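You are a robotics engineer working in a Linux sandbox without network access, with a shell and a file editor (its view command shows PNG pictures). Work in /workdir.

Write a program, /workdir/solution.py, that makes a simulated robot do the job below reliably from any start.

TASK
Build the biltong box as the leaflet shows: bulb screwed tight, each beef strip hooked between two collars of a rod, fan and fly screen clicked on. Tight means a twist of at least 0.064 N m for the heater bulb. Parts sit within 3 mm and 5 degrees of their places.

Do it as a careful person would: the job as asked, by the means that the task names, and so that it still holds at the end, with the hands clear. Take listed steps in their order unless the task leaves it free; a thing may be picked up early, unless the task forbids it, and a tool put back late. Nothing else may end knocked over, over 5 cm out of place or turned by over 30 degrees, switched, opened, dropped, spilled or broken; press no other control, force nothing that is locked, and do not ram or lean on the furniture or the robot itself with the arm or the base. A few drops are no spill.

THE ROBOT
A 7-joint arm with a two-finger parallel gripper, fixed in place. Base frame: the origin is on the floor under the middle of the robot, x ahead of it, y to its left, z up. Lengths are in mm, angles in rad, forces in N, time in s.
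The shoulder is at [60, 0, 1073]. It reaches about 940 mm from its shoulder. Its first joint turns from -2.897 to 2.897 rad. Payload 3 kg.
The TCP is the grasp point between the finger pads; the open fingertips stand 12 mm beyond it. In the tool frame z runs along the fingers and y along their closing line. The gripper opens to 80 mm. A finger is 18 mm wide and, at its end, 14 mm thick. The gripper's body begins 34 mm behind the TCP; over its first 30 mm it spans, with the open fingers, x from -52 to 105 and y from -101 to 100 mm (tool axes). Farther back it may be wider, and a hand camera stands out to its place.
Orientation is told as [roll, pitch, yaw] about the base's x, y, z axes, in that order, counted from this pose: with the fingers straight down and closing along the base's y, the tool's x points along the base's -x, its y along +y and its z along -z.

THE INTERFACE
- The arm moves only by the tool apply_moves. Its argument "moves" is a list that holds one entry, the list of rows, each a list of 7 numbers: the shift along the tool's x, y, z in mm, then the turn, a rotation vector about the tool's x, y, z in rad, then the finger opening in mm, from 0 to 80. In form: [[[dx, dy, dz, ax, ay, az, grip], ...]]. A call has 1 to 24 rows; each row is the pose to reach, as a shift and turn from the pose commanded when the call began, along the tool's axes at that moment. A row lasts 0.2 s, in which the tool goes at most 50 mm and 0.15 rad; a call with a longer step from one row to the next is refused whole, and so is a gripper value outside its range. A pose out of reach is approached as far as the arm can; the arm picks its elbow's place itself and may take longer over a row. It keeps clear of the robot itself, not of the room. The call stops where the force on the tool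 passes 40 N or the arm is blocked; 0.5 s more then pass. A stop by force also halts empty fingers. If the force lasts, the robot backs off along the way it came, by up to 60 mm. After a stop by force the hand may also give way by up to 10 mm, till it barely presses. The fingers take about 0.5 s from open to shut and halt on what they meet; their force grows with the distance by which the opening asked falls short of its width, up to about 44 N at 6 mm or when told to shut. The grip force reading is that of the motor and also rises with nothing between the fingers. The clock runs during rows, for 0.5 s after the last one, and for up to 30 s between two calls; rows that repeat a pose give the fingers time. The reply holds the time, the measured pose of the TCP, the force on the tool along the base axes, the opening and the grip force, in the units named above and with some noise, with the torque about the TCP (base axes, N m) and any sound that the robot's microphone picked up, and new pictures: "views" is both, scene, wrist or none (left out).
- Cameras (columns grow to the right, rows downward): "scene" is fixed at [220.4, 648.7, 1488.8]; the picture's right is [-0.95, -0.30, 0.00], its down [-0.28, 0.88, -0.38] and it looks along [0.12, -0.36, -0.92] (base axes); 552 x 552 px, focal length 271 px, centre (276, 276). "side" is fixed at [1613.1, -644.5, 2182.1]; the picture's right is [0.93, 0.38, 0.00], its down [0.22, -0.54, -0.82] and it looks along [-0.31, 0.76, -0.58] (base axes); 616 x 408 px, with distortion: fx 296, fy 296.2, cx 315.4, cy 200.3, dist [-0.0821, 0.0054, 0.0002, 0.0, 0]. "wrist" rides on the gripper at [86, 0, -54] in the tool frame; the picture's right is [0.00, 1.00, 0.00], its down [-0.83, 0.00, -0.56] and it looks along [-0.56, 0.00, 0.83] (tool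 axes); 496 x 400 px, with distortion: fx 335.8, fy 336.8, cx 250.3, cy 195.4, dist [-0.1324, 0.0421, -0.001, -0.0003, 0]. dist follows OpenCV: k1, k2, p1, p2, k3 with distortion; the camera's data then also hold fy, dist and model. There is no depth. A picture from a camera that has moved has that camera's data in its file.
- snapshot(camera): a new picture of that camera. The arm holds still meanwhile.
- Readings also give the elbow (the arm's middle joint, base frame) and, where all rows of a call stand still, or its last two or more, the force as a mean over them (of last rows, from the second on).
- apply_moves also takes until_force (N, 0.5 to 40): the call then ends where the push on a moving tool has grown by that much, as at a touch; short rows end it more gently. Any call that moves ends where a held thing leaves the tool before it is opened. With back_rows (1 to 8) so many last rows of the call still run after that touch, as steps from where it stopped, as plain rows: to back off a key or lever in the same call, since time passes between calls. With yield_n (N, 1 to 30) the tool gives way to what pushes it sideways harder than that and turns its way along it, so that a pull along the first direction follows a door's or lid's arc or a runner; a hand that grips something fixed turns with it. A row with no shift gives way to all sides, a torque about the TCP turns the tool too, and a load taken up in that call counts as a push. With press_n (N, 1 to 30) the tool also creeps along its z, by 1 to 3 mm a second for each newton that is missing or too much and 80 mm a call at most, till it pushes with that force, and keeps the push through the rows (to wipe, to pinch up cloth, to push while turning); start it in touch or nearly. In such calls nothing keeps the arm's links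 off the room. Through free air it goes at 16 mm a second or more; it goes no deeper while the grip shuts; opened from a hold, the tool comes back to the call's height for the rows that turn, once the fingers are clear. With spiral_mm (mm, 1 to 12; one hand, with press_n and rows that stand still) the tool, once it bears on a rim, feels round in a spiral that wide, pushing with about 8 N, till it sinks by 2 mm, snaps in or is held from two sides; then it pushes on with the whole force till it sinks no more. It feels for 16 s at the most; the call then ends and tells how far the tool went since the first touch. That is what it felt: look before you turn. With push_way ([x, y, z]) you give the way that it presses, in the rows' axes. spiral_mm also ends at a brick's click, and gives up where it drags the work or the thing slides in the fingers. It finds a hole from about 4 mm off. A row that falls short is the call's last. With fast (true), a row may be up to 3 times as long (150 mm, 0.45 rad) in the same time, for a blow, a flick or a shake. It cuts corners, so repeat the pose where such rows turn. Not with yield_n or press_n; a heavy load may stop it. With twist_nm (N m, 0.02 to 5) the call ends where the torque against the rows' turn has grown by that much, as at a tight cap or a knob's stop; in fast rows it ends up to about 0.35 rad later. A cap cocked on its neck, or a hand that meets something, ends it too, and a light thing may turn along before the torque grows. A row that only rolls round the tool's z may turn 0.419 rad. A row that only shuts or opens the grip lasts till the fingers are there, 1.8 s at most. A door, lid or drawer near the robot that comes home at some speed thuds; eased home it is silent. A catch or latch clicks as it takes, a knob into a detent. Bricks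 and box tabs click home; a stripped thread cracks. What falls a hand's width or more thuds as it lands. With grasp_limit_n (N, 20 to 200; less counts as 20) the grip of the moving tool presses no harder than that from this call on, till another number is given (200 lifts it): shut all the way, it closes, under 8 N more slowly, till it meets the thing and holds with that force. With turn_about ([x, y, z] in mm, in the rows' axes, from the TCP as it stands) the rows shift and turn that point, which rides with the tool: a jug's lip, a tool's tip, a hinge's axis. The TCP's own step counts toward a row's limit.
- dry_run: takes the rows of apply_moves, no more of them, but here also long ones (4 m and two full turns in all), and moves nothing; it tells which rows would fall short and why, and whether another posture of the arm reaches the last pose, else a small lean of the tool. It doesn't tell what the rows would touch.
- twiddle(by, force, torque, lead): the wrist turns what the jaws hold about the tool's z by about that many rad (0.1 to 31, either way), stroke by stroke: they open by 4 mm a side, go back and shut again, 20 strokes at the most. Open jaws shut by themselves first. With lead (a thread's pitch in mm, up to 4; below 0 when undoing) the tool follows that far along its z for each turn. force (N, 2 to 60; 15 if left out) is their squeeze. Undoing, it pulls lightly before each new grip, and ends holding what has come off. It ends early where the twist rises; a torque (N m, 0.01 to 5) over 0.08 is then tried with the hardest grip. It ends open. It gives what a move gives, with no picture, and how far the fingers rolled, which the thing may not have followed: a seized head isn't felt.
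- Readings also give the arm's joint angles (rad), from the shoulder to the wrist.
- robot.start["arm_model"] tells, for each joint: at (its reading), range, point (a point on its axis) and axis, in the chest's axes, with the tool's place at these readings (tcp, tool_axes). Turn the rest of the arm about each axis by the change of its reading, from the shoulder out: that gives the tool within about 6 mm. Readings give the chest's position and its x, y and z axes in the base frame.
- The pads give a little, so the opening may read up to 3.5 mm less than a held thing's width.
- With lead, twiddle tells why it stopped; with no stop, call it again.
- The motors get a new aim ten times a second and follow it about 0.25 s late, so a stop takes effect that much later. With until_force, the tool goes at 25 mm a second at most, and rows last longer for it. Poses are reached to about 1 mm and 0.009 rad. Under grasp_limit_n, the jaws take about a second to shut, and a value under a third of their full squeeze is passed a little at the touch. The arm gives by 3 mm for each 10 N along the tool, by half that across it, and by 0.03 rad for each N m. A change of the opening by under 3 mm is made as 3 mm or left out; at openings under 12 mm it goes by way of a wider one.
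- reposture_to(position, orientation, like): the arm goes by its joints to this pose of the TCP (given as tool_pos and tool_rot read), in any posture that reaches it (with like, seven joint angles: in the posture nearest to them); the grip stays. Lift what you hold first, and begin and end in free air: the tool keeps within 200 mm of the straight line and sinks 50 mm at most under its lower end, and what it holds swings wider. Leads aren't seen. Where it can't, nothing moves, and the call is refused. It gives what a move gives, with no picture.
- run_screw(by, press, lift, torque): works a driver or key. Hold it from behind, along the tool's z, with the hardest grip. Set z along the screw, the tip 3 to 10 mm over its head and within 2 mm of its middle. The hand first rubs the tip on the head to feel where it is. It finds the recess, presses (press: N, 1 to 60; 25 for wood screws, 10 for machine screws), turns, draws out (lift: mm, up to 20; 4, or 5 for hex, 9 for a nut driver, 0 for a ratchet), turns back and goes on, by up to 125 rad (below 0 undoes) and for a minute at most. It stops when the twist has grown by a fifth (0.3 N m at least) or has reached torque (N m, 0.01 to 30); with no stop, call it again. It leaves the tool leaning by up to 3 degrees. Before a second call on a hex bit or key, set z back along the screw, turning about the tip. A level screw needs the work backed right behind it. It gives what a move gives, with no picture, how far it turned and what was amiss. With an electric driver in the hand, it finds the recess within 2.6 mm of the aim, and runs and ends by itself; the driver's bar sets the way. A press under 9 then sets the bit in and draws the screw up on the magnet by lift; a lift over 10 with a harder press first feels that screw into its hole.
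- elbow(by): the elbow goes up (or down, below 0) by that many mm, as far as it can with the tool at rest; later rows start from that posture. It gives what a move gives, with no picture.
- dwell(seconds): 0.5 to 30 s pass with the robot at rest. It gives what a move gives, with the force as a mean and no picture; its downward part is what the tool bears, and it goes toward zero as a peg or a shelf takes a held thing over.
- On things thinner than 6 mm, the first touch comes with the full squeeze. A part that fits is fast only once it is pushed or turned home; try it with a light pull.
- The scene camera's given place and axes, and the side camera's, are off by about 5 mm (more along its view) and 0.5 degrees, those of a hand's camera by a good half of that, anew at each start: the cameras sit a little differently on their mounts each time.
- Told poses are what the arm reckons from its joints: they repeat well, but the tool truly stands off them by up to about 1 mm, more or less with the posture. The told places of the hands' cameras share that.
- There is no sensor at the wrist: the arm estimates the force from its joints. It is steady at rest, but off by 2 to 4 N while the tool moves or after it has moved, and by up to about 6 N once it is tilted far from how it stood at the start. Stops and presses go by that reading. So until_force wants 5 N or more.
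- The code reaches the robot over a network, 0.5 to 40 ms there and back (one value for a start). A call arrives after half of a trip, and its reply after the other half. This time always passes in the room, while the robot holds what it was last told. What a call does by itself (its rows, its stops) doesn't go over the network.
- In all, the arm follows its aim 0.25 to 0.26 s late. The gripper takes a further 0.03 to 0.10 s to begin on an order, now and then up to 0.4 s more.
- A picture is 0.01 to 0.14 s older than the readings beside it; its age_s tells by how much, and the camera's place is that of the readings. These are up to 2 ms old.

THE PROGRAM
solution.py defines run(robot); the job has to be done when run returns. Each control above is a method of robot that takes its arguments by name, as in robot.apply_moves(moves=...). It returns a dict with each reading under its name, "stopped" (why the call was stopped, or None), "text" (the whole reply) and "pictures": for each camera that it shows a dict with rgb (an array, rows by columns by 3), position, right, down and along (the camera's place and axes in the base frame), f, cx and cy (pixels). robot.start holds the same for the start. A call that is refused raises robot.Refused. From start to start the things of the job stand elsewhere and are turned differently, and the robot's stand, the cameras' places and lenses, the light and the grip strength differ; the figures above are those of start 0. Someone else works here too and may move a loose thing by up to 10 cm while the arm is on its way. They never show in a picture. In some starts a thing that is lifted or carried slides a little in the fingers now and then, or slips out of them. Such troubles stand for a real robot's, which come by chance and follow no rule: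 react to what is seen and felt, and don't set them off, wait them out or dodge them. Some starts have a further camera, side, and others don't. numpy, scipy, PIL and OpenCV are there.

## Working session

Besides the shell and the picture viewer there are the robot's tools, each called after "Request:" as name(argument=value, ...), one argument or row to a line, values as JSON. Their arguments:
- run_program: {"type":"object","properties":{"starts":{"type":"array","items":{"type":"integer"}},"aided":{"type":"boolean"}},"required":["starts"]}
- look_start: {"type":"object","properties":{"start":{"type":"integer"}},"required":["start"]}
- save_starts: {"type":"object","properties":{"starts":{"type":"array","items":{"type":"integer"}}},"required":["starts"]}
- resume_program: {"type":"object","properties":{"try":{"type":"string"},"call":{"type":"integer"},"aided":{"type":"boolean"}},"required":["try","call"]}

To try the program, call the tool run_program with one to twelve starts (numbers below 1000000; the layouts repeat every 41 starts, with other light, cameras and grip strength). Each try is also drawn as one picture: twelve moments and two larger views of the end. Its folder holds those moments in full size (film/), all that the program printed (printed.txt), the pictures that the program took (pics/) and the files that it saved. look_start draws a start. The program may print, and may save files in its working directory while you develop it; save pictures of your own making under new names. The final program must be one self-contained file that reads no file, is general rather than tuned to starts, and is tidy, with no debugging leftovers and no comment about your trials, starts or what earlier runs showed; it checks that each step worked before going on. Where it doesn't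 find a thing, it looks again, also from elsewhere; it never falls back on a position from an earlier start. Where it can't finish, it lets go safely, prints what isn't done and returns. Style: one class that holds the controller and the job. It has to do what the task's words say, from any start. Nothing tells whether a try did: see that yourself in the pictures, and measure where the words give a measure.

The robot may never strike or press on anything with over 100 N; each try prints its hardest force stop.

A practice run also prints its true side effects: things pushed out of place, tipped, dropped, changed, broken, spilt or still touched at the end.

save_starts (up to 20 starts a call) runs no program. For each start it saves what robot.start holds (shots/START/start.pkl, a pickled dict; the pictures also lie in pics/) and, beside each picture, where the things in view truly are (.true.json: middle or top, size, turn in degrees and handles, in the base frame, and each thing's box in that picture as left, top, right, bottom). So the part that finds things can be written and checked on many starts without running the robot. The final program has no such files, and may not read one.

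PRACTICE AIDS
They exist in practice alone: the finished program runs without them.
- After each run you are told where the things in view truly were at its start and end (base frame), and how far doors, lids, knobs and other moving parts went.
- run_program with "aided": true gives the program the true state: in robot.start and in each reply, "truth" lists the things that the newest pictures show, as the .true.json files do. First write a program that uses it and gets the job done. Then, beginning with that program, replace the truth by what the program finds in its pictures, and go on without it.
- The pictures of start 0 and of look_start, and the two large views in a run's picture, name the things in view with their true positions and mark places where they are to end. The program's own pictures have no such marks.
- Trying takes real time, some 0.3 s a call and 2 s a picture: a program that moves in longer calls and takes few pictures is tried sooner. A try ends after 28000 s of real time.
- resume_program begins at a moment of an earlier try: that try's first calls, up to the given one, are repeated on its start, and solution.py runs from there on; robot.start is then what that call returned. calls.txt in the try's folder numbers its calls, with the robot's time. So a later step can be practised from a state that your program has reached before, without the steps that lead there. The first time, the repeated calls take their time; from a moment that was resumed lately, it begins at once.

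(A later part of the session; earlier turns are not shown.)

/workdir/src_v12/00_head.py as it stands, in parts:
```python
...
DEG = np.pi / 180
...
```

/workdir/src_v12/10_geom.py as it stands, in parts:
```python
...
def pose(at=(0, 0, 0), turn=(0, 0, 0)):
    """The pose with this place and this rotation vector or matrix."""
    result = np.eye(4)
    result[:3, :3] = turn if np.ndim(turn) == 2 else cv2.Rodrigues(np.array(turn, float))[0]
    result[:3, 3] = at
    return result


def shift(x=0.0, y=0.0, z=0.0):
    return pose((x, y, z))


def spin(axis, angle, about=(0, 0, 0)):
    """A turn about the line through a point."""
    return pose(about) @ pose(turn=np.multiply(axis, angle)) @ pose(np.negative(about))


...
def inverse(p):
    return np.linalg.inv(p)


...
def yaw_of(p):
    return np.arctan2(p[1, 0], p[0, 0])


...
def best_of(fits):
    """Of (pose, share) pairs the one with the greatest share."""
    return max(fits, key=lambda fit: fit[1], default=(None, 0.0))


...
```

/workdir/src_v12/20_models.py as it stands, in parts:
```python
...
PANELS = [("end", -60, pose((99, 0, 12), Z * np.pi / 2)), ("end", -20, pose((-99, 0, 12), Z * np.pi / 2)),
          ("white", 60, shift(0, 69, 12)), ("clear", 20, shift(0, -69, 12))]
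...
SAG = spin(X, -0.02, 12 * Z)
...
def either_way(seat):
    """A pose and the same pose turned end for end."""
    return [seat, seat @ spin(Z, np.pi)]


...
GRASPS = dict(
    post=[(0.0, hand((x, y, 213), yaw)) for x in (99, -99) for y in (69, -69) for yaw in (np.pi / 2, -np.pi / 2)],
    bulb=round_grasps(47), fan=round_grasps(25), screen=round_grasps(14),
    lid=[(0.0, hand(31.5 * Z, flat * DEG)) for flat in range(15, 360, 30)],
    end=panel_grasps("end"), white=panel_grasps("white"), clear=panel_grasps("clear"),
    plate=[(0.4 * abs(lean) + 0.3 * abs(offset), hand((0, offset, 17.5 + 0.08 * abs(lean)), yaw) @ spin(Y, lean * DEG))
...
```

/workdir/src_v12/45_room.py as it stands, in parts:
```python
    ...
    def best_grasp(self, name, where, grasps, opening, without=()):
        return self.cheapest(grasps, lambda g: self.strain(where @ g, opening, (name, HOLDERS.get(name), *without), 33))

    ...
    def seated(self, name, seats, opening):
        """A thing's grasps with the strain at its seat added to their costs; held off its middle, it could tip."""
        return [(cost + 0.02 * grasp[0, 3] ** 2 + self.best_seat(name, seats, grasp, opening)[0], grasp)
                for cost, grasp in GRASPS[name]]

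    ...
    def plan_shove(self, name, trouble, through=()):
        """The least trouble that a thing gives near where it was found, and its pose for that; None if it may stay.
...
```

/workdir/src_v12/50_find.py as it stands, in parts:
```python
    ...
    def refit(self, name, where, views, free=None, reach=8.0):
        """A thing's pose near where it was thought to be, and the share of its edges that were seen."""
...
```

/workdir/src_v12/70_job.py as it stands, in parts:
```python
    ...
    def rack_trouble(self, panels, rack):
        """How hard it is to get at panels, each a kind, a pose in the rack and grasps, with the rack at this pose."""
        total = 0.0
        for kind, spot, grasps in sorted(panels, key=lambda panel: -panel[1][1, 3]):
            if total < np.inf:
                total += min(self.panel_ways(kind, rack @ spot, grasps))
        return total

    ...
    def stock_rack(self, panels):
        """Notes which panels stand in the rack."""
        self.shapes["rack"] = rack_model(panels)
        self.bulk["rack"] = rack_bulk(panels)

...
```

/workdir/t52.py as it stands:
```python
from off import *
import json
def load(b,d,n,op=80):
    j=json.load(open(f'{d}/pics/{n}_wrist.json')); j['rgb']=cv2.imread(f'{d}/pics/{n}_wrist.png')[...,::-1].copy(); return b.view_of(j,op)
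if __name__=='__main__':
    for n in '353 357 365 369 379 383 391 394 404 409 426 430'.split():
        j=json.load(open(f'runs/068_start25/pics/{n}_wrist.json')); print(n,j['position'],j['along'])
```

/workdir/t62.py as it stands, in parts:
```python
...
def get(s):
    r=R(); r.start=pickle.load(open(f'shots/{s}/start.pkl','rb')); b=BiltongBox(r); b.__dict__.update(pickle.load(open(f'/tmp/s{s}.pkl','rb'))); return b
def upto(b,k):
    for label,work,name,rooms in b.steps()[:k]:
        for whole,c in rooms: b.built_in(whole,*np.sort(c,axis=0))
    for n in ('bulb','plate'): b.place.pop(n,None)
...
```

Request:
run_program(
  starts=[106,100,147,141,131,139,123,135,148,155,126,161],
)

```text
start 106: the program ran to its end; ended at 1589 s after 818 calls; force stops 0; side effects: none; picture: runs/072_start106/film.png
truly, at the start (base frame, mm): biltong box frame middle [489.0, 347.0, 852.0], turned 125.0 degrees; drip plate middle [611.0, 194.0, 749.0], turned 47.0 degrees; notched end panel middle [302.0, 537.0, 852.0], turned -59.0 degrees; notched end panel middle [336.0, 558.0, 852.0], turned -59.0 degrees; clear front panel middle [370.0, 579.0, 852.0], turned -59.0 degrees; white back panel middle [405.0, 600.0, 852.0], turned -59.0 degrees; hanging rod middle [305.0, 199.0, 758.0], turned -54.0 degrees; hanging rod middle [334.0, 220.0, 758.0], turned -54.0 degrees; hanging rod middle [363.0, 241.0, 758.0], turned -54.0 degrees; hooked beef strip middle [657.0, 68.0, 828.0], turned 39.0 degrees; hooked beef strip middle [686.0, 91.0, 828.0], turned 39.0 degrees; hooked beef strip middle [715.0, 115.0, 828.0], turned 39.0 degrees; hooked beef strip middle [743.0, 138.0, 828.0], turned 39.0 degrees; hooked beef strip middle [772.0, 161.0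, 828.0], turned 39.0 degrees; hooked beef strip middle [801.0, 184.0, 828.0], turned 39.0 degrees; biltong box lid middle [190.0, 426.0, 754.0], turned -45.0 degrees
truly, at the end (base frame, mm): biltong box frame middle [489.0, 346.0, 852.0], turned 125.0 degrees; drip plate middle [488.0, 346.0, 823.0], turned 125.0 degrees; notched end panel middle [431.0, 427.0, 864.0], turned -145.0 degrees; notched end panel middle [545.0, 264.0, 864.0], turned -145.0 degrees; clear front panel middle [371.0, 579.0, 852.0], turned -59.0 degrees; white back panel middle [432.0, 306.0, 864.0], turned -55.0 degrees; hanging rod middle [459.0, 324.0, 932.0], turned -55.0 degrees; hanging rod middle [488.0, 345.0, 932.0], turned -55.0 degrees; hanging rod middle [517.0, 366.0, 932.0], turned -55.0 degrees; hooked beef strip middle [433.0, 360.0, 895.0], turned -55.0 degrees; hooked beef strip middle [482.0, 291.0, 895.0], turned -55.0 degrees; hooked beef strip middle [463.0, 381.0, 895.0], turned -55.0 degrees; hooked beef strip middle [512.0, 312.0, 895.0], turned -55.0 degrees; hooked beef strip middle [493.0, 401.0, 895.0], turned -55.0 degrees; hooked beef strip middle [669.0, 375.0, 748.0], turned -29.0 degrees; biltong box lid middle [190.0, 426.0, 754.0], turned -45.0 degrees
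strip 6: the hook slipped out of the fingers
strip 6: the fallen strip could not be picked up
strip 6: the arm was held up: it fell short
strip 6: the arm was held up: it fell short
strip 6: the arm was held up: it fell short
Not done: strip 6, the front panel, the lid, the fan, clicking the fan home, the fly screen, clicking the fly screen home

start 100: the program ran to its end; ended at 1604 s after 779 calls; force stops 0; side effects: none; picture: runs/072_start100/film.png
truly, at the start (base frame, mm): biltong box frame middle [434.0, 557.0, 852.0], turned -130.0 degrees; drip plate middle [584.0, 423.0, 749.0], turned -127.0 degrees; notched end panel middle [323.0, 775.0, 852.0], turned -46.0 degrees; notched end panel middle [351.0, 803.0, 852.0], turned -46.0 degrees; clear front panel middle [380.0, 831.0, 852.0], turned -46.0 degrees; white back panel middle [409.0, 859.0, 852.0], turned -46.0 degrees; hanging rod middle [242.0, 404.0, 758.0], turned -37.0 degrees; hanging rod middle [264.0, 432.0, 758.0], turned -37.0 degrees; hanging rod middle [286.0, 461.0, 758.0], turned -37.0 degrees; hooked beef strip middle [584.0, 244.0, 828.0], turned 44.0 degrees; hooked beef strip middle [611.0, 270.0, 828.0], turned 44.0 degrees; hooked beef strip middle [637.0, 295.0, 828.0], turned 44.0 degrees; hooked beef strip middle [664.0, 321.0, 828.0], turned 44.0 degrees; hooked beef strip middle [690.0, 347.0, 828.0], turned 44.0 degrees; hooked beef strip middle [716.0, 373.0, 828.0], turned 44.0 degrees; biltong box lid middle [142.0, 746.0, 754.0], turned -56.0 degrees
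truly, at the end (base frame, mm): biltong box frame middle [416.0, 535.0, 852.0], turned -130.0 degrees; notched end panel middle [353.0, 458.0, 864.0], turned -40.0 degrees; notched end panel middle [481.0, 609.0, 864.0], turned -40.0 degrees; white back panel middle [471.0, 490.0, 864.0], turned -130.0 degrees; biltong box lid middle [417.0, 534.0, 971.0], turned -128.0 degrees; small round fan middle [417.0, 534.0, 989.0], turned -68.0 degrees; teal fly screen middle [417.0, 534.0, 1001.0], turned 1.0 degrees; rod rest middle [254.0, 414.0, 750.0], turned -26.0 degrees; biltong box leaflet middle [731.0, 615.0, 873.0], turned -49.0 degrees; panel rack middle [347.0, 779.0, 761.0], turned -72.0 degrees; bulb stand middle [380.0, 280.0, 748.0], turned -38.0 degrees; hook stand middle [650.0, 308.0, 806.0], turned 44.0 degrees
The biltong box is built.

start 147: the program ran to its end; ended at 1223 s after 679 calls; force stops 0; side effects: none; picture: runs/072_start147/film.png
truly, at the start (base frame, mm): biltong box frame middle [489.0, 347.0, 852.0], turned 125.0 degrees; drip plate middle [611.0, 194.0, 749.0], turned 47.0 degrees; notched end panel middle [302.0, 537.0, 852.0], turned -59.0 degrees; notched end panel middle [336.0, 558.0, 852.0], turned -59.0 degrees; clear front panel middle [371.0, 579.0, 852.0], turned -59.0 degrees; white back panel middle [405.0, 600.0, 852.0], turned -59.0 degrees; hanging rod middle [305.0, 199.0, 758.0], turned -54.0 degrees; hanging rod middle [334.0, 220.0, 758.0], turned -54.0 degrees; hanging rod middle [363.0, 241.0, 758.0], turned -54.0 degrees; hooked beef strip middle [657.0, 68.0, 828.0], turned 39.0 degrees; hooked beef strip middle [686.0, 91.0, 828.0], turned 39.0 degrees; hooked beef strip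 middle [715.0, 114.0, 828.0], turned 39.0 degrees; hooked beef strip middle [743.0, 138.0, 828.0], turned 39.0 degrees; hooked beef strip middle [772.0, 161.0, 828.0], turned 39.0 degrees; hooked beef strip middle [801.0, 184.0, 828.0], turned 39.0 degrees; biltong box lid middle [190.0, 426.0, 754.0], turned -45.0 degrees
truly, at the end (base frame, mm): biltong box frame middle [488.0, 347.0, 852.0], turned 125.0 degrees; notched end panel middle [431.0, 427.0, 864.0], turned -145.0 degrees; notched end panel middle [544.0, 264.0, 864.0], turned -145.0 degrees; white back panel middle [430.0, 306.0, 864.0], turned -55.0 degrees; biltong box lid middle [487.0, 345.0, 971.0], turned -55.0 degrees; small round fan middle [487.0, 345.0, 989.0], turned -22.0 degrees; teal fly screen middle [487.0, 345.0, 1000.0], turned -4.0 degrees; rod rest middle [316.0, 208.0, 750.0], turned -79.0 degrees; biltong box leaflet middle [755.0, 516.0, 873.0], turned -39.0 degrees; panel rack middle [355.0, 569.0, 761.0], turned -59.0 degrees; hook stand middle [729.0, 126.0, 806.0], turned 39.0 degrees
The biltong box is built.

start 141: the program ran to its end; ended at 950 s after 343 calls; force stops 0; side effects: none; picture: runs/072_start141/film.png
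truly, at the start (base frame, mm): biltong box frame middle [434.0, 557.0, 852.0], turned -130.0 degrees; drip plate middle [584.0, 423.0, 749.0], turned -127.0 degrees; notched end panel middle [323.0, 775.0, 852.0], turned -46.0 degrees; notched end panel middle [352.0, 803.0, 852.0], turned -46.0 degrees; clear front panel middle [380.0, 831.0, 852.0], turned -46.0 degrees; white back panel middle [409.0, 858.0, 852.0], turned -46.0 degrees; hanging rod middle [242.0, 404.0, 758.0], turned -37.0 degrees; hanging rod middle [264.0, 432.0, 758.0], turned -37.0 degrees; hanging rod middle [286.0, 461.0, 758.0], turned -37.0 degrees; hooked beef strip middle [584.0, 244.0, 828.0], turned 44.0 degrees; hooked beef strip middle [611.0, 269.0, 828.0], turned 44.0 degrees; hooked beef strip middle [637.0, 295.0, 828.0], turned 44.0 degrees; hooked beef strip middle [664.0, 321.0, 828.0], turned 44.0 degrees; hooked beef strip middle [690.0, 347.0, 828.0], turned 44.0 degrees; hooked beef strip middle [716.0, 373.0, 828.0], turned 44.0 degrees; biltong box lid middle [142.0, 746.0, 754.0], turned -56.0 degrees
truly, at the end (base frame, mm): biltong box frame middle [416.0, 535.0, 852.0], turned -130.0 degrees; drip plate middle [416.0, 534.0, 823.0], turned 50.0 degrees; notched end panel middle [353.0, 458.0, 864.0], turned -40.0 degrees; notched end panel middle [481.0, 609.0, 864.0], turned -40.0 degrees; clear front panel middle [360.0, 786.0, 852.0], turned -71.0 degrees; white back panel middle [398.0, 801.0, 852.0], turned -71.0 degrees; hanging rod middle [242.0, 404.0, 758.0], turned -37.0 degrees; hanging rod middle [264.0, 432.0, 758.0], turned -37.0 degrees; hanging rod middle [286.0, 461.0, 758.0], turned -37.0 degrees; hooked beef strip middle [584.0, 244.0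, 828.0], turned 44.0 degrees; hooked beef strip middle [611.0, 269.0, 828.0], turned 44.0 degrees; hooked beef strip middle [637.0, 295.0, 828.0], turned 44.0 degrees; hooked beef strip middle [664.0, 321.0, 828.0], turned 44.0 degrees; hooked beef strip middle [690.0, 347.0, 828.0], turned 44.0 degrees; hooked beef strip middle [716.0, 373.0, 828.0], turned 44.0 degrees; biltong box lid middle [142.0, 746.0, 754.0], turned -56.0 degrees
the back panel: there is no room to take hold of the white
the back panel: there is no room to take hold of the white
the back panel: there is no room to take hold of the white
the back panel: there is no room to take hold of the white
the back panel: there is no room to take hold of the white
Not done: the back panel, rod 1, rod 2, rod 3, strip 1, strip 2, strip 3, strip 4, strip 5, strip 6, the front panel, the lid, the fan, clicking the fan home, the fly screen, clicking the fly screen home

start 131: the program ran to its end; ended at 1285 s after 688 calls; force stops 0; side effects: none; picture: runs/072_start131/film.png
truly, at the start (base frame, mm): biltong box frame middle [413.0, 361.0, 852.0], turned -45.0 degrees; drip plate middle [610.0, 267.0, 749.0], turned 49.0 degrees; notched end panel middle [292.0, 571.0, 852.0], turned -28.0 degrees; notched end panel middle [311.0, 607.0, 852.0], turned -28.0 degrees; clear front panel middle [330.0, 642.0, 852.0], turned -28.0 degrees; white back panel middle [349.0, 677.0, 852.0], turned -28.0 degrees; hanging rod middle [272.0, 230.0, 758.0], turned -50.0 degrees; hanging rod middle [299.0, 253.0, 758.0], turned -50.0 degrees; hanging rod middle [327.0, 276.0, 758.0], turned -50.0 degrees; hooked beef strip middle [605.0, 73.0, 828.0], turned 42.0 degrees; hooked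 beef strip middle [632.0, 98.0, 828.0], turned 42.0 degrees; hooked beef strip middle [660.0, 123.0, 828.0], turned 42.0 degrees; hooked beef strip middle [687.0, 147.0, 828.0], turned 42.0 degrees; hooked beef strip middle [714.0, 172.0, 828.0], turned 42.0 degrees; hooked beef strip middle [742.0, 197.0, 828.0], turned 42.0 degrees; biltong box lid middle [141.0, 517.0, 754.0], turned 133.0 degrees
truly, at the end (base frame, mm): biltong box frame middle [414.0, 361.0, 852.0], turned -45.0 degrees; drip plate middle [416.0, 361.0, 823.0], turned 135.0 degrees; notched end panel middle [485.0, 291.0, 864.0], turned -135.0 degrees; notched end panel middle [345.0, 432.0, 864.0], turned -135.0 degrees; clear front panel middle [366.0, 313.0, 864.0], turned -45.0 degrees; white back panel middle [464.0, 411.0, 864.0], turned -45.0 degrees; hanging rod middle [441.0, 387.0, 932.0], turned -45.0 degrees; hanging rod middle [416.0, 361.0, 932.0], turned -45.0 degrees; hanging rod middle [390.0, 336.0, 932.0], turned -45.0 degrees; hooked beef strip middle [472.0, 356.0, 895.0], turned 135.0 degrees; hooked beef strip middle [412.0, 417.0, 895.0], turned 135.0 degrees; hooked beef strip middle [446.0, 331.0, 895.0], turned 135.0 degrees; hooked beef strip middle [386.0, 391.0, 895.0], turned 135.0 degrees; hooked beef strip middle [420.0, 306.0, 895.0], turned 135.0 degrees; hooked beef strip middle [361.0, 367.0, 895.0], turned 135.0 degrees; biltong box lid middle [416.0, 361.0, 971.0], turned 135.0 degrees
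The biltong box is built.

start 139: the program ran to its end; ended at 1340 s after 755 calls; force stops 0; side effects: none; picture: runs/072_start139/film.png
truly, at the start (base frame, mm): biltong box frame middle [462.0, 359.0, 852.0], turned 148.0 degrees; drip plate middle [627.0, 205.0, 749.0], turned 52.0 degrees; notched end panel middle [282.0, 558.0, 852.0], turned -50.0 degrees; notched end panel middle [312.0, 584.0, 852.0], turned -50.0 degrees; clear front panel middle [343.0, 610.0, 852.0], turned -50.0 degrees; white back panel middle [374.0, 635.0, 852.0], turned -50.0 degrees; hanging rod middle [322.0, 191.0, 758.0], turned -47.0 degrees; hanging rod middle [348.0, 216.0, 758.0], turned -47.0 degrees; hanging rod middle [374.0, 241.0, 758.0], turned -47.0 degrees; hooked beef strip middle [652.0, 55.0, 828.0], turned 43.0 degrees; hooked beef strip middle [679.0, 80.0, 828.0], turned 43.0 degrees; hooked beef strip middle [705.0, 106.0, 828.0], turned 43.0 degrees; hooked beef strip middle [732.0, 131.0, 828.0], turned 43.0 degrees; hooked beef strip middle [759.0, 156.0, 828.0], turned 43.0 degrees; hooked beef strip middle [786.0, 182.0, 828.0], turned 43.0 degrees; biltong box lid middle [170.0, 473.0, 754.0], turned 139.0 degrees
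truly, at the end (base frame, mm): biltong box frame middle [501.0, 370.0, 852.0], turned 127.0 degrees; notched end panel middle [440.0, 448.0, 864.0], turned -143.0 degrees; white back panel middle [444.0, 328.0, 864.0], turned -53.0 degrees; biltong box lid middle [501.0, 370.0, 971.0], turned 127.0 degrees; small round fan middle [501.0, 370.0, 989.0], turned 7.0 degrees; teal fly screen middle [501.0, 370.0, 1000.0], turned -78.0 degrees; biltong box leaflet middle [775.0, 409.0, 873.0], turned -46.0 degrees; rod rest middle [348.0, 216.0, 750.0], turned -47.0 degrees; bulb stand middle [474.0, 104.0, 748.0], turned -76.0 degrees; panel rack middle [329.0, 598.0, 761.0], turned -50.0 degrees; hook stand middle [719.0, 119.0, 806.0], turned 43.0 degrees
finding the parts: the front of the frame was not found
The biltong box is built.

start 123: the program ran to its end; ended at 1395 s after 742 calls; force stops 0; side effects: none; picture: runs/072_start123/film.png
truly, at the start (base frame, mm): biltong box frame middle [539.0, 481.0, 852.0], turned -59.0 degrees; drip plate middle [641.0, 292.0, 749.0], turned 42.0 degrees; notched end panel middle [355.0, 651.0, 852.0], turned -39.0 degrees; notched end panel middle [381.0, 682.0, 852.0], turned -39.0 degrees; clear front panel middle [406.0, 713.0, 852.0], turned -39.0 degrees; white back panel middle [432.0, 744.0, 852.0], turned -39.0 degrees; hanging rod middle [382.0, 316.0, 758.0], turned -54.0 degrees; hanging rod middle [412.0, 338.0, 758.0], turned -54.0 degrees; hanging rod middle [441.0, 359.0, 758.0], turned -54.0 degrees; hooked beef strip middle [702.0, 161.0, 828.0], turned 39.0 degrees; hooked beef strip middle [731.0, 185.0, 828.0], turned 39.0 degrees; hooked beef strip middle [760.0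, 208.0, 828.0], turned 39.0 degrees; hooked beef strip middle [789.0, 231.0, 828.0], turned 39.0 degrees; hooked beef strip middle [817.0, 254.0, 828.0], turned 39.0 degrees; hooked beef strip middle [846.0, 277.0, 828.0], turned 39.0 degrees; biltong box lid middle [235.0, 572.0, 754.0], turned -40.0 degrees
truly, at the end (base frame, mm): biltong box frame middle [539.0, 481.0, 852.0], turned -59.0 degrees; drip plate middle [541.0, 482.0, 823.0], turned 121.0 degrees; notched end panel middle [592.0, 397.0, 864.0], turned -149.0 degrees; notched end panel middle [490.0, 567.0, 864.0], turned -149.0 degrees; clear front panel middle [482.0, 446.0, 864.0], turned -59.0 degrees; white back panel middle [600.0, 518.0, 864.0], turned -59.0 degrees; hanging rod middle [573.0, 500.0, 932.0], turned -59.0 degrees; hanging rod middle [542.0, 481.0, 932.0], turned -59.0 degrees; hanging rod middle [511.0, 462.0, 932.0], turned -59.0 degrees; hooked beef strip middle [594.0, 465.0, 895.0], turned 121.0 degrees; hooked beef strip middle [551.0, 537.0, 895.0], turned 121.0 degrees; hooked beef strip middle [563.0, 445.0, 895.0], turned 121.0 degrees; hooked beef strip middle [520.0, 518.0, 895.0], turned 121.0 degrees; hooked beef strip middle [532.0, 427.0, 895.0], turned 121.0 degrees; hooked beef strip middle [489.0, 500.0, 895.0], turned 121.0 degrees; biltong box lid middle [542.0, 482.0, 971.0], turned -59.0 degrees
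the lid: the lid did not go into its seat
The biltong box is built.

start 135: the program ran to its end; ended at 1320 s after 693 calls; force stops 0; side effects: none; picture: runs/072_start135/film.png
truly, at the start (base frame, mm): biltong box frame middle [403.0, 510.0, 852.0], turned -52.0 degrees; drip plate middle [523.0, 356.0, 749.0], turned 40.0 degrees; notched end panel middle [297.0, 708.0, 852.0], turned -47.0 degrees; notched end panel middle [327.0, 736.0, 852.0], turned -47.0 degrees; clear front panel middle [356.0, 763.0, 852.0], turned -47.0 degrees; white back panel middle [385.0, 790.0, 852.0], turned -47.0 degrees; hanging rod middle [278.0, 322.0, 758.0], turned -45.0 degrees; hanging rod middle [303.0, 347.0, 758.0], turned -45.0 degrees; hanging rod middle [329.0, 372.0, 758.0], turned -45.0 degrees; hooked beef strip middle [566.0, 197.0, 828.0], turned 42.0 degrees; hooked beef strip middle [594.0, 222.0, 828.0], turned 42.0 degrees; hooked beef strip middle [621.0, 247.0, 828.0], turned 42.0 degrees; hooked beef strip middle [648.0, 272.0, 828.0], turned 42.0 degrees; hooked beef strip middle [676.0, 297.0, 828.0], turned 42.0 degrees; hooked beef strip middle [703.0, 322.0, 828.0], turned 42.0 degrees; biltong box lid middle [98.0, 595.0, 754.0], turned -29.0 degrees
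truly, at the end (base frame, mm): biltong box frame middle [405.0, 509.0, 852.0], turned -52.0 degrees; clear front panel middle [351.0, 468.0, 864.0], turned -52.0 degrees; white back panel middle [461.0, 552.0, 864.0], turned -52.0 degrees; biltong box lid middle [408.0, 510.0, 971.0], turned -52.0 degrees; small round fan middle [408.0, 510.0, 989.0], turned -22.0 degrees; teal fly screen middle [408.0, 510.0, 1000.0], turned -31.0 degrees; rod rest middle [288.0, 331.0, 750.0], turned -39.0 degrees; panel rack middle [315.0, 720.0, 761.0], turned -71.0 degrees; biltong box leaflet middle [731.0, 589.0, 873.0], turned -36.0 degrees; hook stand middle [635.0, 259.0, 806.0], turned 43.0 degrees
The biltong box is built.

start 148: the program ran to its end; ended at 2025 s after 1070 calls; force stops 0; side effects: none; picture: runs/072_start148/film.png
truly, at the start (base frame, mm): biltong box frame middle [544.0, 425.0, 852.0], turned 45.0 degrees; drip plate middle [657.0, 245.0, 749.0], turned 35.0 degrees; notched end panel middle [393.0, 632.0, 852.0], turned -65.0 degrees; notched end panel middle [429.0, 649.0, 852.0], turned -65.0 degrees; clear front panel middle [465.0, 666.0, 852.0], turned -65.0 degrees; white back panel middle [502.0, 683.0, 852.0], turned -65.0 degrees; hanging rod middle [396.0, 261.0, 758.0], turned -45.0 degrees; hanging rod middle [421.0, 287.0, 758.0], turned -45.0 degrees; hanging rod middle [447.0, 312.0, 758.0], turned -45.0 degrees; hooked beef strip middle [736.0, 122.0, 828.0], turned 43.0 degrees; hooked beef strip middle [764.0, 147.0, 828.0], turned 43.0 degrees; hooked beef strip middle [791.0, 172.0, 828.0], turned 43.0 degrees; hooked beef strip middle [818.0, 197.0, 828.0], turned 43.0 degrees; hooked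 beef strip middle [845.0, 222.0, 828.0], turned 43.0 degrees; hooked beef strip middle [872.0, 247.0, 828.0], turned 43.0 degrees; biltong box lid middle [203.0, 569.0, 754.0], turned -56.0 degrees
truly, at the end (base frame, mm): biltong box frame middle [544.0, 425.0, 852.0], turned 45.0 degrees; notched end panel middle [612.0, 496.0, 864.0], turned 135.0 degrees; notched end panel middle [473.0, 355.0, 864.0], turned 135.0 degrees; clear front panel middle [592.0, 377.0, 864.0], turned -134.0 degrees; biltong box lid middle [543.0, 426.0, 971.0], turned -134.0 degrees; small round fan middle [543.0, 426.0, 989.0], turned -15.0 degrees; teal fly screen middle [543.0, 426.0, 1000.0], turned 49.0 degrees; rod rest middle [399.0, 255.0, 750.0], turned -19.0 degrees; panel rack middle [431.0, 639.0, 761.0], turned -69.0 degrees; biltong box leaflet middle [865.0, 512.0, 873.0], turned -56.0 degrees; bulb stand middle [519.0, 140.0, 748.0], turned -38.0 degrees
strip 2: the hook slipped out of the fingers
strip 5: the hook slipped out of the fingers
strip 5: the strip slipped out of the fingers
The biltong box is built.

start 155: the program ran to its end; ended at 1344 s after 712 calls; force stops 0; side effects: none; picture: runs/072_start155/film.png
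truly, at the start (base frame, mm): biltong box frame middle [558.0, 14.0, 852.0], turned -80.0 degrees; drip plate middle [514.0, -195.0, 749.0], turned -7.0 degrees; notched end panel middle [594.0, 280.0, 852.0], turned -97.0 degrees; notched end panel middle [633.0, 275.0, 852.0], turned -97.0 degrees; clear front panel middle [673.0, 271.0, 852.0], turned -97.0 degrees; white back panel middle [713.0, 266.0, 852.0], turned -97.0 degrees; hanging rod middle [309.0, 76.0, 758.0], turned -82.0 degrees; hanging rod middle [344.0, 81.0, 758.0], turned -82.0 degrees; hanging rod middle [380.0, 85.0, 758.0], turned -82.0 degrees; hooked beef strip middle [432.0, -354.0, 828.0], turned 8.0 degrees; hooked beef strip middle [469.0, -349.0, 828.0], turned 8.0 degrees; hooked beef strip middle [506.0, -344.0, 828.0], turned 8.0 degrees; hooked beef strip middle [542.0, -339.0, 828.0], turned 8.0 degrees; hooked beef strip middle [579.0, -334.0, 828.0], turned 8.0 degrees; hooked beef strip middle [616.0, -329.0, 828.0], turned 8.0 degrees; biltong box lid middle [432.0, 302.0, 754.0], turned 178.0 degrees
truly, at the end (base frame, mm): biltong box frame middle [575.0, 15.0, 852.0], turned -80.0 degrees; drip plate middle [577.0, 15.0, 823.0], turned -80.0 degrees; notched end panel middle [593.0, -82.0, 864.0], turned -170.0 degrees; notched end panel middle [559.0, 113.0, 864.0], turned -170.0 degrees; clear front panel middle [509.0, 3.0, 864.0], turned 100.0 degrees; white back panel middle [644.0, 27.0, 864.0], turned 100.0 degrees; hooked beef strip middle [583.0, -26.0, 895.0], turned 100.0 degrees; hooked beef strip middle [548.0, -32.0, 895.0], turned 100.0 degrees; biltong box lid middle [576.0, 14.0, 971.0], turned 100.0 degrees; small round fan middle [576.0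, 14.0, 989.0], turned -52.0 degrees; teal fly screen middle [576.0, 14.0, 1000.0], turned -71.0 degrees; bulb stand middle [414.0, -82.0, 748.0], turned -83.0 degrees; biltong box leaflet middle [860.0, -52.0, 873.0], turned -89.0 degrees; rod rest middle [343.0, 78.0, 750.0], turned -108.0 degrees; panel rack middle [655.0, 273.0, 761.0], turned -97.0 degrees
The biltong box is built.

start 126: the program ran to its end; ended at 1952 s after 1067 calls; force stops 2, the hardest at 56 N; side effects: none; picture: runs/072_start126/film.png
truly, at the start (base frame, mm): biltong box frame middle [470.0, 454.0, 852.0], turned 140.0 degrees; drip plate middle [674.0, 324.0, 749.0], turned 45.0 degrees; notched end panel middle [299.0, 647.0, 852.0], turned -57.0 degrees; notched end panel middle [333.0, 669.0, 852.0], turned -57.0 degrees; clear front panel middle [366.0, 691.0, 852.0], turned -57.0 degrees; white back panel middle [400.0, 713.0, 852.0], turned -57.0 degrees; hanging rod middle [317.0, 315.0, 758.0], turned -53.0 degrees; hanging rod middle [346.0, 337.0, 758.0], turned -53.0 degrees; hanging rod middle [375.0, 359.0, 758.0], turned -53.0 degrees; hooked beef strip middle [638.0, 113.0, 828.0], turned 47.0 degrees; hooked beef strip middle [663.0, 140.0, 828.0], turned 47.0 degrees; hooked beef strip middle [689.0, 167.0, 828.0], turned 47.0 degrees; hooked beef strip middle [714.0, 194.0, 828.0], turned 47.0 degrees; hooked beef strip middle [740.0, 221.0, 828.0], turned 47.0 degrees; hooked beef strip middle [765.0, 248.0, 828.0], turned 47.0 degrees; biltong box lid middle [137.0, 552.0, 754.0], turned 150.0 degrees
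truly, at the end (base frame, mm): biltong box frame middle [469.0, 455.0, 852.0], turned 141.0 degrees; drip plate middle [467.0, 454.0, 823.0], turned 141.0 degrees; notched end panel middle [391.0, 516.0, 864.0], turned -129.0 degrees; notched end panel middle [545.0, 392.0, 864.0], turned -129.0 degrees; clear front panel middle [366.0, 691.0, 852.0], turned -57.0 degrees; white back panel middle [424.0, 401.0, 864.0], turned 141.0 degrees; hanging rod middle [447.0, 425.0, 932.0], turned 141.0 degrees; hanging rod middle [470.0, 453.0, 932.0], turned 141.0 degrees; hanging rod middle [492.0, 480.0, 932.0], turned 141.0 degrees; hooked beef strip middle [481.0, 396.0, 895.0], turned -39.0 degrees; hooked beef strip middle [210.0, 568.0, 768.0], turned 59.0 degrees; hooked beef strip middle [765.0, 248.0, 828.0], turned 47.0 degrees; biltong box lid middle [137.0, 552.0, 754.0], turned 150.0 degrees; small round fan middle [555.0, 191.0, 755.0], turned -58.0 degrees; teal fly screen middle [555.0, 51.0, 746.0], turned -136.0 degrees; panel rack middle [350.0, 681.0, 761.0], turned -57.0 degrees
the drip plate: the plate slipped out of the fingers
strip 2: the hook slipped out of the fingers
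strip 5: the hook slipped out of the fingers
strip 5: the arm was held up: it fell short
strip 5: the arm was held up: stopped in row 6: the force on the tool passed its limit at 56 N (the readings are from after the stop); the commanded pose is now the measured one
strip 5: the arm was held up: stopped in row 6: the force on the tool passed its limit at 56 N (the readings are from after the stop); the commanded pose is now the measured one
strip 5: the fallen strip is out of reach
Not done: strip 5, strip 6, the front panel, the lid, the fan, clicking the fan home, the fly screen, clicking the fly screen home

start 161: the program ran to its end; ended at 1334 s after 708 calls; force stops 0; side effects: none; picture: runs/072_start161/film.png
truly, at the start (base frame, mm): biltong box frame middle [523.0, 451.0, 852.0], turned -40.0 degrees; drip plate middle [671.0, 323.0, 749.0], turned 40.0 degrees; notched end panel middle [355.0, 658.0, 852.0], turned -41.0 degrees; notched end panel middle [381.0, 689.0, 852.0], turned -41.0 degrees; clear front panel middle [407.0, 719.0, 852.0], turned -41.0 degrees; white back panel middle [433.0, 749.0, 852.0], turned -41.0 degrees; hanging rod middle [383.0, 299.0, 758.0], turned -55.0 degrees; hanging rod middle [412.0, 320.0, 758.0], turned -55.0 degrees; hanging rod middle [441.0, 341.0, 758.0], turned -55.0 degrees; hooked beef strip middle [687.0, 133.0, 828.0], turned 45.0 degrees; hooked beef strip middle [714.0, 160.0, 828.0], turned 45.0 degrees; hooked beef strip middle [740.0, 186.0, 828.0], turned 45.0 degrees; hooked beef strip middle [766.0, 212.0, 828.0], turned 45.0 degrees; hooked beef strip middle [792.0, 238.0, 828.0], turned 45.0 degrees; hooked beef strip middle [818.0, 265.0, 828.0], turned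 45.0 degrees; biltong box lid middle [203.0, 583.0, 754.0], turned -39.0 degrees
truly, at the end (base frame, mm): biltong box frame middle [522.0, 451.0, 852.0], turned -40.0 degrees; notched end panel middle [447.0, 515.0, 864.0], turned -130.0 degrees; white back panel middle [566.0, 505.0, 864.0], turned -40.0 degrees; biltong box lid middle [522.0, 452.0, 971.0], turned -40.0 degrees; small round fan middle [522.0, 452.0, 989.0], turned 123.0 degrees; teal fly screen middle [522.0, 452.0, 1000.0], turned -58.0 degrees; rod rest middle [412.0, 320.0, 750.0], turned -55.0 degrees; biltong box leaflet middle [825.0, 553.0, 873.0], turned -30.0 degrees; panel rack middle [375.0, 668.0, 761.0], turned -45.0 degrees; bulb stand middle [476.0, 169.0, 748.0], turned -56.0 degrees; hook stand middle [752.0, 199.0, 806.0], turned 45.0 degrees
The biltong box is built.
```

```bash
cd /workdir && cat src/65_fallen.py
```

```text
    # ------------------------------------------------------------------ picking up a fallen strip

    def leaning_strain(self, tool, opening, without=(), steepest=-0.5):
        """The strain of a pose in which the hand may lean far; it has to keep off the table and the joints' stops."""
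        if tool[2, 2] > steepest or self.tips_over_table(tool, opening) < -5:
            return np.inf
        strain = self.strain(tool, opening, without, 33)
        joints = self.joints_for(tool) if strain < np.inf else None
        if joints is None:
            return np.inf
        slack = np.abs(self.joint_range - joints[:, None])[4:].min()
        return strain + 30 * (1 + tool[2, 2]) + 300 * max(0.0, 0.35 - slack)

    def clear_of_bar(self, where, tool):
        """The pose of a tool that holds a strip, drawn aside till the strip is no longer under the stand's bar."""
        stand = self.place["stand"]
        x, y, z = carry(inverse(stand) @ where, STRIP_POINTS).T
        below = (abs(x) < 130) & (z < 118)
        under = below & (abs(y) < 14)
        if not under.any():
            return tool
        side = np.copysign(1.0, carry(inverse(stand) @ tool, -WRIST_BACK * Z)[1])
        aside, rise = side * (17 - np.min(side * y[below])), np.clip(90 - z[under].max(), 6, 36)
        return pose(aside * stand[:3, 1] + rise * Z) @ tool

    def picking_strain(self, where, tool, opening):
        """The strain of taking a strip with the tool at this pose; inf if the way out and up is not free."""
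        strain = self.leaning_strain(tool, opening, ("strip",))
        if strain == np.inf:
            return strain
        out = self.clear_of_bar(where, tool)
        if any(self.gap(carry(shift(z=rise) @ out, HAND), ("strip",)) < 1 for rise in (35, 70, 105)):
            return np.inf
        return strain if out is tool else max(strain, self.leaning_strain(out, opening, ("strip",)))

    def strip_grasp(self, where, grasps, opening, then=lambda grasp: 0.0):
        """The cost of the best of these grasps on a strip at this pose, with that of what follows, and that grasp."""
        self.place["strip"] = where
        costs = [cost + self.picking_strain(where, where @ grasp, opening) if cost < np.inf else cost
                 for cost, grasp in grasps]
        del self.place["strip"]
        return self.cheapest(zip(costs, (grasp for _, grasp in grasps)), then)

    def meat_grasp(self, where, then):
        """The best way to take a strip by its meat, which the fingers may have to turn as they shut.

        Gives its cost, the strip's pose when turned, the grasp, and how much wider the fingers must open for that.
        """
        best, margin = (np.inf, where, None, 0.0), min(self.gap(carry(where, STRIP_POINTS)), 2.0) - 1.5
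        for turn, (height, grasps) in itertools.product((0, 25, -25, 50, -50), MEAT_GRASPS.items()):
            turned, wider = spin(Z, turn * DEG, carry(where, height * Z)) @ where, 0.55 * abs(turn)
            if (turn == 0 or best[0] == np.inf) and self.gap(carry(turned, STRIP_POINTS)) > margin:
                cost, grasp = self.strip_grasp(turned, grasps, JAWS["strip"][0] + wider, then)
                best = min(best, (cost + wider, turned, grasp, wider), key=lambda way: way[0])
        return best

    def pick_strip(self, name, where, grasp, wider=0.0):
        """Takes a fallen strip and frees it from what it hangs on, leans on or lies under."""
        self.grip = JAWS[name][0] + wider
        tool = where @ grasp
        out = self.clear_of_bar(where, tool)
        back, far = (self.within_reach(shift(z=25) @ start @ shift(z=-30)) for start in (tool, out))
        self.travel(far)
        if out is not tool:
            self.feel(back, 8)
        self.feel(tool @ shift(z=-12), 8)
        if not self.grasp(name, where, grasp, wider):
            self.feel(back)
            self.feel(far)
            raise RuntimeError("the fallen strip could not be picked up")
        crook = carry(inverse(self.place["stand"]) @ where, 125 * Z)
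        if np.hypot(crook[1], crook[2] - 125) < 6 or where[2, 2] > 0.96 and where[2, 3] > TABLE + 50:
            self.unhook(self.origin)
        elif not (self.feel(out @ inverse(tool) @ self.aim) and self.feel(far)):
            self.release(JAWS[name][0])
            raise RuntimeError("the fallen strip is caught on something")

    def draw_strip_out(self, where, trouble):
        """Draws a lying strip out into the open with the fingertips on top of it. False if there is no room."""
        points = carry(where, STRIP_POINTS)
        margin = min(self.gap(points), 2.0) - 1.5
        touches = [(cost + 30 * (height > 100), pose(carry(where, height * Z)) @ touch)
                   for height in (45, 66, 87, 140) for cost, touch in round_grasps(17, 56)]
        touches = [(cost + self.leaning_strain(touch, 0), touch) for cost, touch in touches]
        touches = sorted((pair for pair in touches if pair[0] < np.inf), key=lambda pair: pair[0])[:25]
        options = []
        for angle, length in itertools.product(np.arange(16) * np.pi / 8, (40, 70) * bool(touches)):
            way = length * np.array([np.cos(angle), np.sin(angle), 0])
            if all(self.gap(points + share * way) > margin for share in (0.2, 0.5, 0.8)):
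                cost = trouble(pose(way) @ where) + 2 * self.crowding(pose(way) @ where)
                options += [(cost + extra, (touch, pose(way) @ touch)) for extra, touch in touches]
        stroke = self.cheapest(options, lambda ends: self.strain(ends[1], 0) + self.strain(between(*ends, 0.5), 0))[1]
        if stroke is None:
            return False
        start, end = stroke
        self.trace("draw", start, end)
        self.grip = 0.0
        self.travel(self.hover(start, 40))
        self.feel(shift(z=6) @ start, 5)
        self.feel(shift(z=-12) @ start, 5, 2)
        self.move(end @ inverse(start) @ self.aim, step=4, press_n=6, push_way=(-self.aim[2, :3]).tolist())
        self.st("drawn")
        self.resync()
        return True

    def crowding(self, where):
        """How much too near a strip's meat is to the frame, to the stand and to what lies beyond the parts."""
        meat = carry(where, 66 * Z)
        room = [np.linalg.norm(np.maximum(np.abs(carry(inverse(self.place[name]), meat)[:2]) - half, 0))
                for name, half in (("frame", (110, 80)), ("stand", (122, 12)))]
        return max(0.0, 110 - room[0]) + 0.5 * max(0.0, 60 - room[1]) + max(0.0, self.beyond_things(meat) - 10)

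    def rests_on_lid(self):
        """Poses in which a strip lies flat on the lid with its tab over the edge."""
        rims = [shift(110, y) for y in (55, -55)] + [pose((x, 80, 0), Z * np.pi / 2) for x in (-80, -55, 55, 80)]
        return [side @ rim @ pose(28 * Z, Y * np.pi / 2) @ pose(-118 * Z, Z * np.pi / 2)
                for side in either_way(self.place["lid"]) for rim in rims]

    def best_rest(self, rests, grasp):
        """The cost of laying a strip that is held like this at one of the (cost, pose) rests, and the pose for that."""
        rolls = [spin(Z, k * np.pi / 6) for k in range(12)]
        roll = min(rolls, key=lambda roll: (roll @ grasp)[1, 2])
        return self.cheapest([(cost, rest @ roll) for cost, rest in rests],
                             lambda rest: self.leaning_strain(rest @ grasp, 36, ("lid",)))

    def best_peg(self, peg, grasp):
        return self.cheapest([(0.0, way) for way in either_way(self.place["stand"] @ peg)],
                             lambda way: self.leaning_strain(way @ grasp, 16, ("stand",), -0.4))

    def rehang_strip(self, index):
        """Finds a strip that has fallen and hangs it back on the stand. True if it hangs in its seat after all."""
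        peg = shift(x=max(37 * index - 110, -84))
        for name in self.place.keys() & {"hook", "strip"}:
            self.fallen = np.r_[self.place.pop(name)[:2, 3], TABLE + 40]
        tab_grasps = [(cost + self.best_peg(peg, grasp)[0], grasp) for cost, grasp in TAB_GRASPS]
        by_tab = partial(self.strip_grasp, grasps=tab_grasps, opening=JAWS["hook"][0])
        costs = [by_tab(rest)[0] for rest in self.rests_on_lid()]
        by_meat = partial(self.meat_grasp, then=lambda grasp: self.best_rest(zip(costs, self.rests_on_lid()), grasp)[0])
        for _ in range(6):
            self.grip = 80.0
            where = self.find_strip(index)
            self.fallen = carry(where, 88 * Z)
            astray = np.linalg.norm(self.fallen - carry(self.place["frame"] @ STRIP_SEATS[index], 88 * Z))
            if astray < 5 and where[2, 2] > 0.98:
                return True
            if (grasp := by_tab(where)[1]) is not None:
                self.trace("by tab", by_tab(where)[0], grasp)
                self.pick_strip("hook", where, grasp)
                self.pegs[index], self.origin = peg, self.best_peg(peg, grasp)[1]
                self.put_back()
                self.set_frame_right()
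                return False
            _, turned, grasp, wider = by_meat(where)
            if grasp is not None:
                self.trace("by meat", _, wider, grasp)
                self.locate_lid()
                self.pick_strip("strip", turned, grasp, wider)
                rest = self.best_rest(zip(costs, self.rests_on_lid()), grasp)[1]
                if rest is None:
                    raise RuntimeError("there is no room to lay the strip down")
                self.trace("lay", 0, carry(rest, 88 * Z), rest[:3, 2])
                self.set_down(rest)
                self.fallen = carry(rest, 88 * Z)
                del self.place["strip"]
            elif where[2, 2] > 0.45 or not self.draw_strip_out(where, lambda spot: min(by_meat(spot)[0], 200.0)):
                if not self.slide_frame(lambda _: 4 * self.crowding(where)):
                    break
        raise RuntimeError("the fallen strip is out of reach")
```

View /workdir/runs/072_start106/film.png

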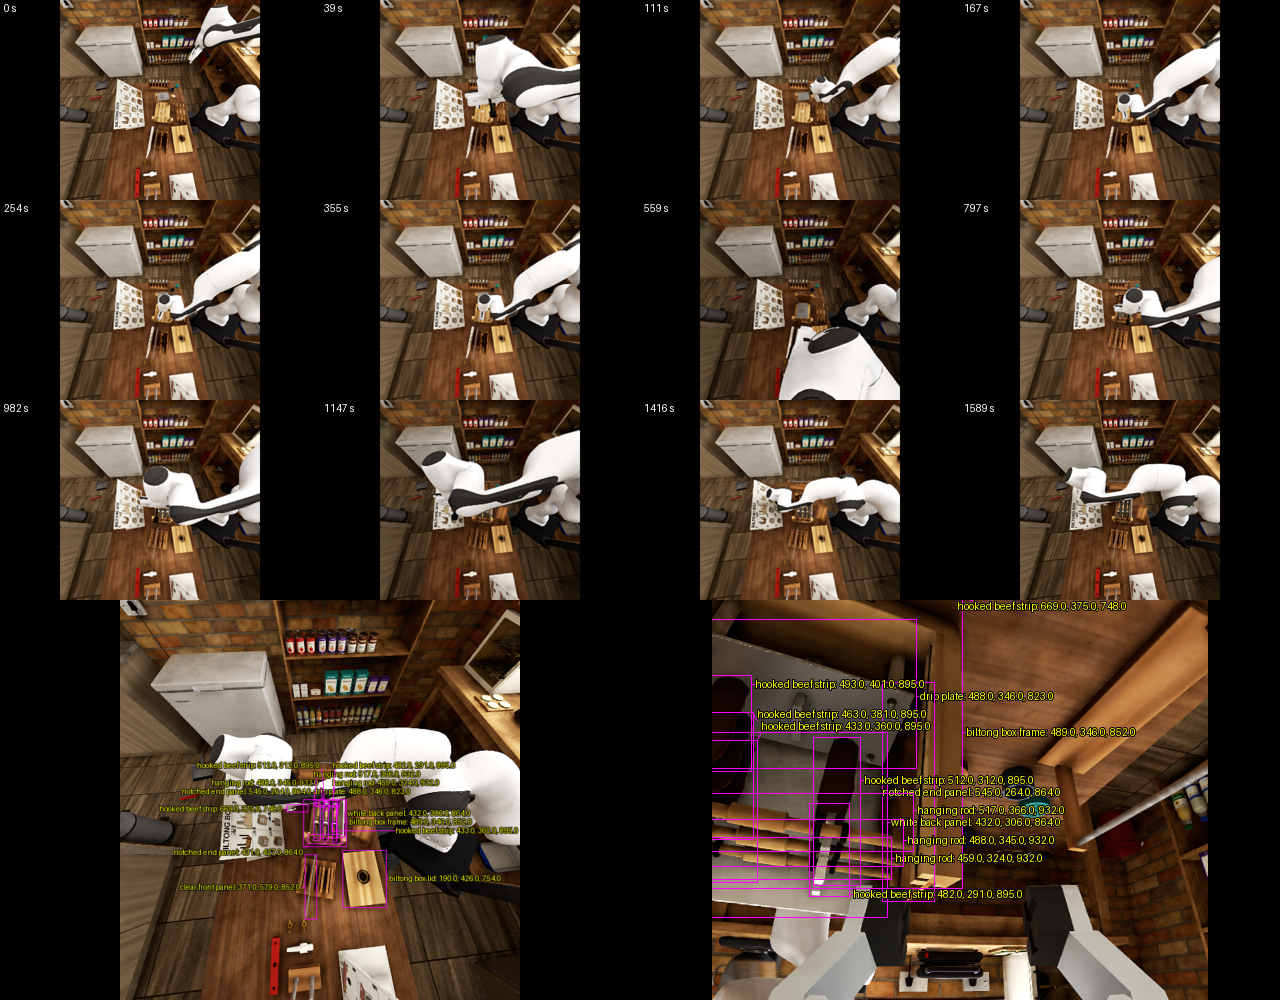

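```bash
cd /workdir && tail -45 runs/072_start141/calls.txt | awk '{printf "%s:%s:%s ",$1,$2,substr($4,1,1)}'; echo; cat > t69.py <<'E'
from t62 import *
b=get(100); upto(b,7); panels=PANELS[2:]; b.stock_rack(panels); b.homes['rack']=[b.place['rack']]
b.place['frame']=pose((416.5,534.5,740),Z*yaw_of(b.place['frame']))
d='runs/072_start141'; N=[p.split('/')[-1][:3] for p in sorted(glob.glob(d+'/pics/*_wrist.png'))]
b.camera_fix=np.zeros(6); V=[load(b,d,n) for n in N[-2:]]
seen,share=b.refit('rack',pose((344,779,740),Z*-71*DEG),V); b.place['rack']=b.left['rack']=seen
where,sh=best_of(b.refit('white',seen@shift(0,60)@spin(X,l,12*Z),V,(10,2,0,.03,0,.02)) for l in (0,-.03,.03))
print(fmt(seen),fmt(inverse(seen)@where),share,sh,flush=True)
grasps=[b.seated(k,either_way(s),16) for k,_,s in panels]
spots=[inverse(seen)@where,shift(y=20)]
stock=[(kind,spot,options) for (kind,*_),spot,options in zip(panels,spots,grasps)]
print('now',b.rack_trouble(stock,seen),'handles',b.best_grasp('white',where,GRASPS['white'],18)[0],b.best_grasp('clear',seen@shift(y=20)@SAG,GRASPS['clear'],18)[0],flush=True)
least,goal=b.plan_shove('rack',partial(b.rack_trouble,stock)); print(least,None if goal is None else fmt(inverse(b.homes['rack'][0])@goal))
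E
timeout 50 python3 t69.py
```

```text
299:753.6:a 300:756.4:a 301:763.9:a 302:766.7:a 303:767.8:a 304:769.2:a 305:770.7:a 306:771.6:a 307:771.7:s 308:776.5:a 309:777.5:a 310:777.5:s 311:780.6:a 312:781.6:a 313:781.6:s 314:806.3:a 315:809.8:a 316:810.8:a 317:810.8:s 318:813.9:a 319:814.9:a 320:814.9:s 321:842.9:a 322:846.4:a 323:847.4:a 324:847.4:s 325:850.6:a 326:851.5:a 327:851.5:s 328:879.1:a 329:882.6:a 330:883.5:a 331:883.5:s 332:886.7:a 333:887.6:a 334:887.6:s 335:916.8:a 336:920.3:a 337:921.2:a 338:921.2:s 339:924.5:a 340:925.4:a 341:925.5:s 342:949.3:a 343:950.0:a 
[342.69 779.25 740.  ] yaw -70.21 z [0.0, 0.0, 1.0] [-1.04 61.77 -0.04] yaw -0.67 z [-0.0004, -0.0303, 0.9995] 0.6003505696757231 1.0
now inf handles 40.622065325606464 25.275562303372524
154.518720755621 [ 11.39 -42.5    0.  ] yaw -11.14 z [0.0, 0.0, 1.0]
```

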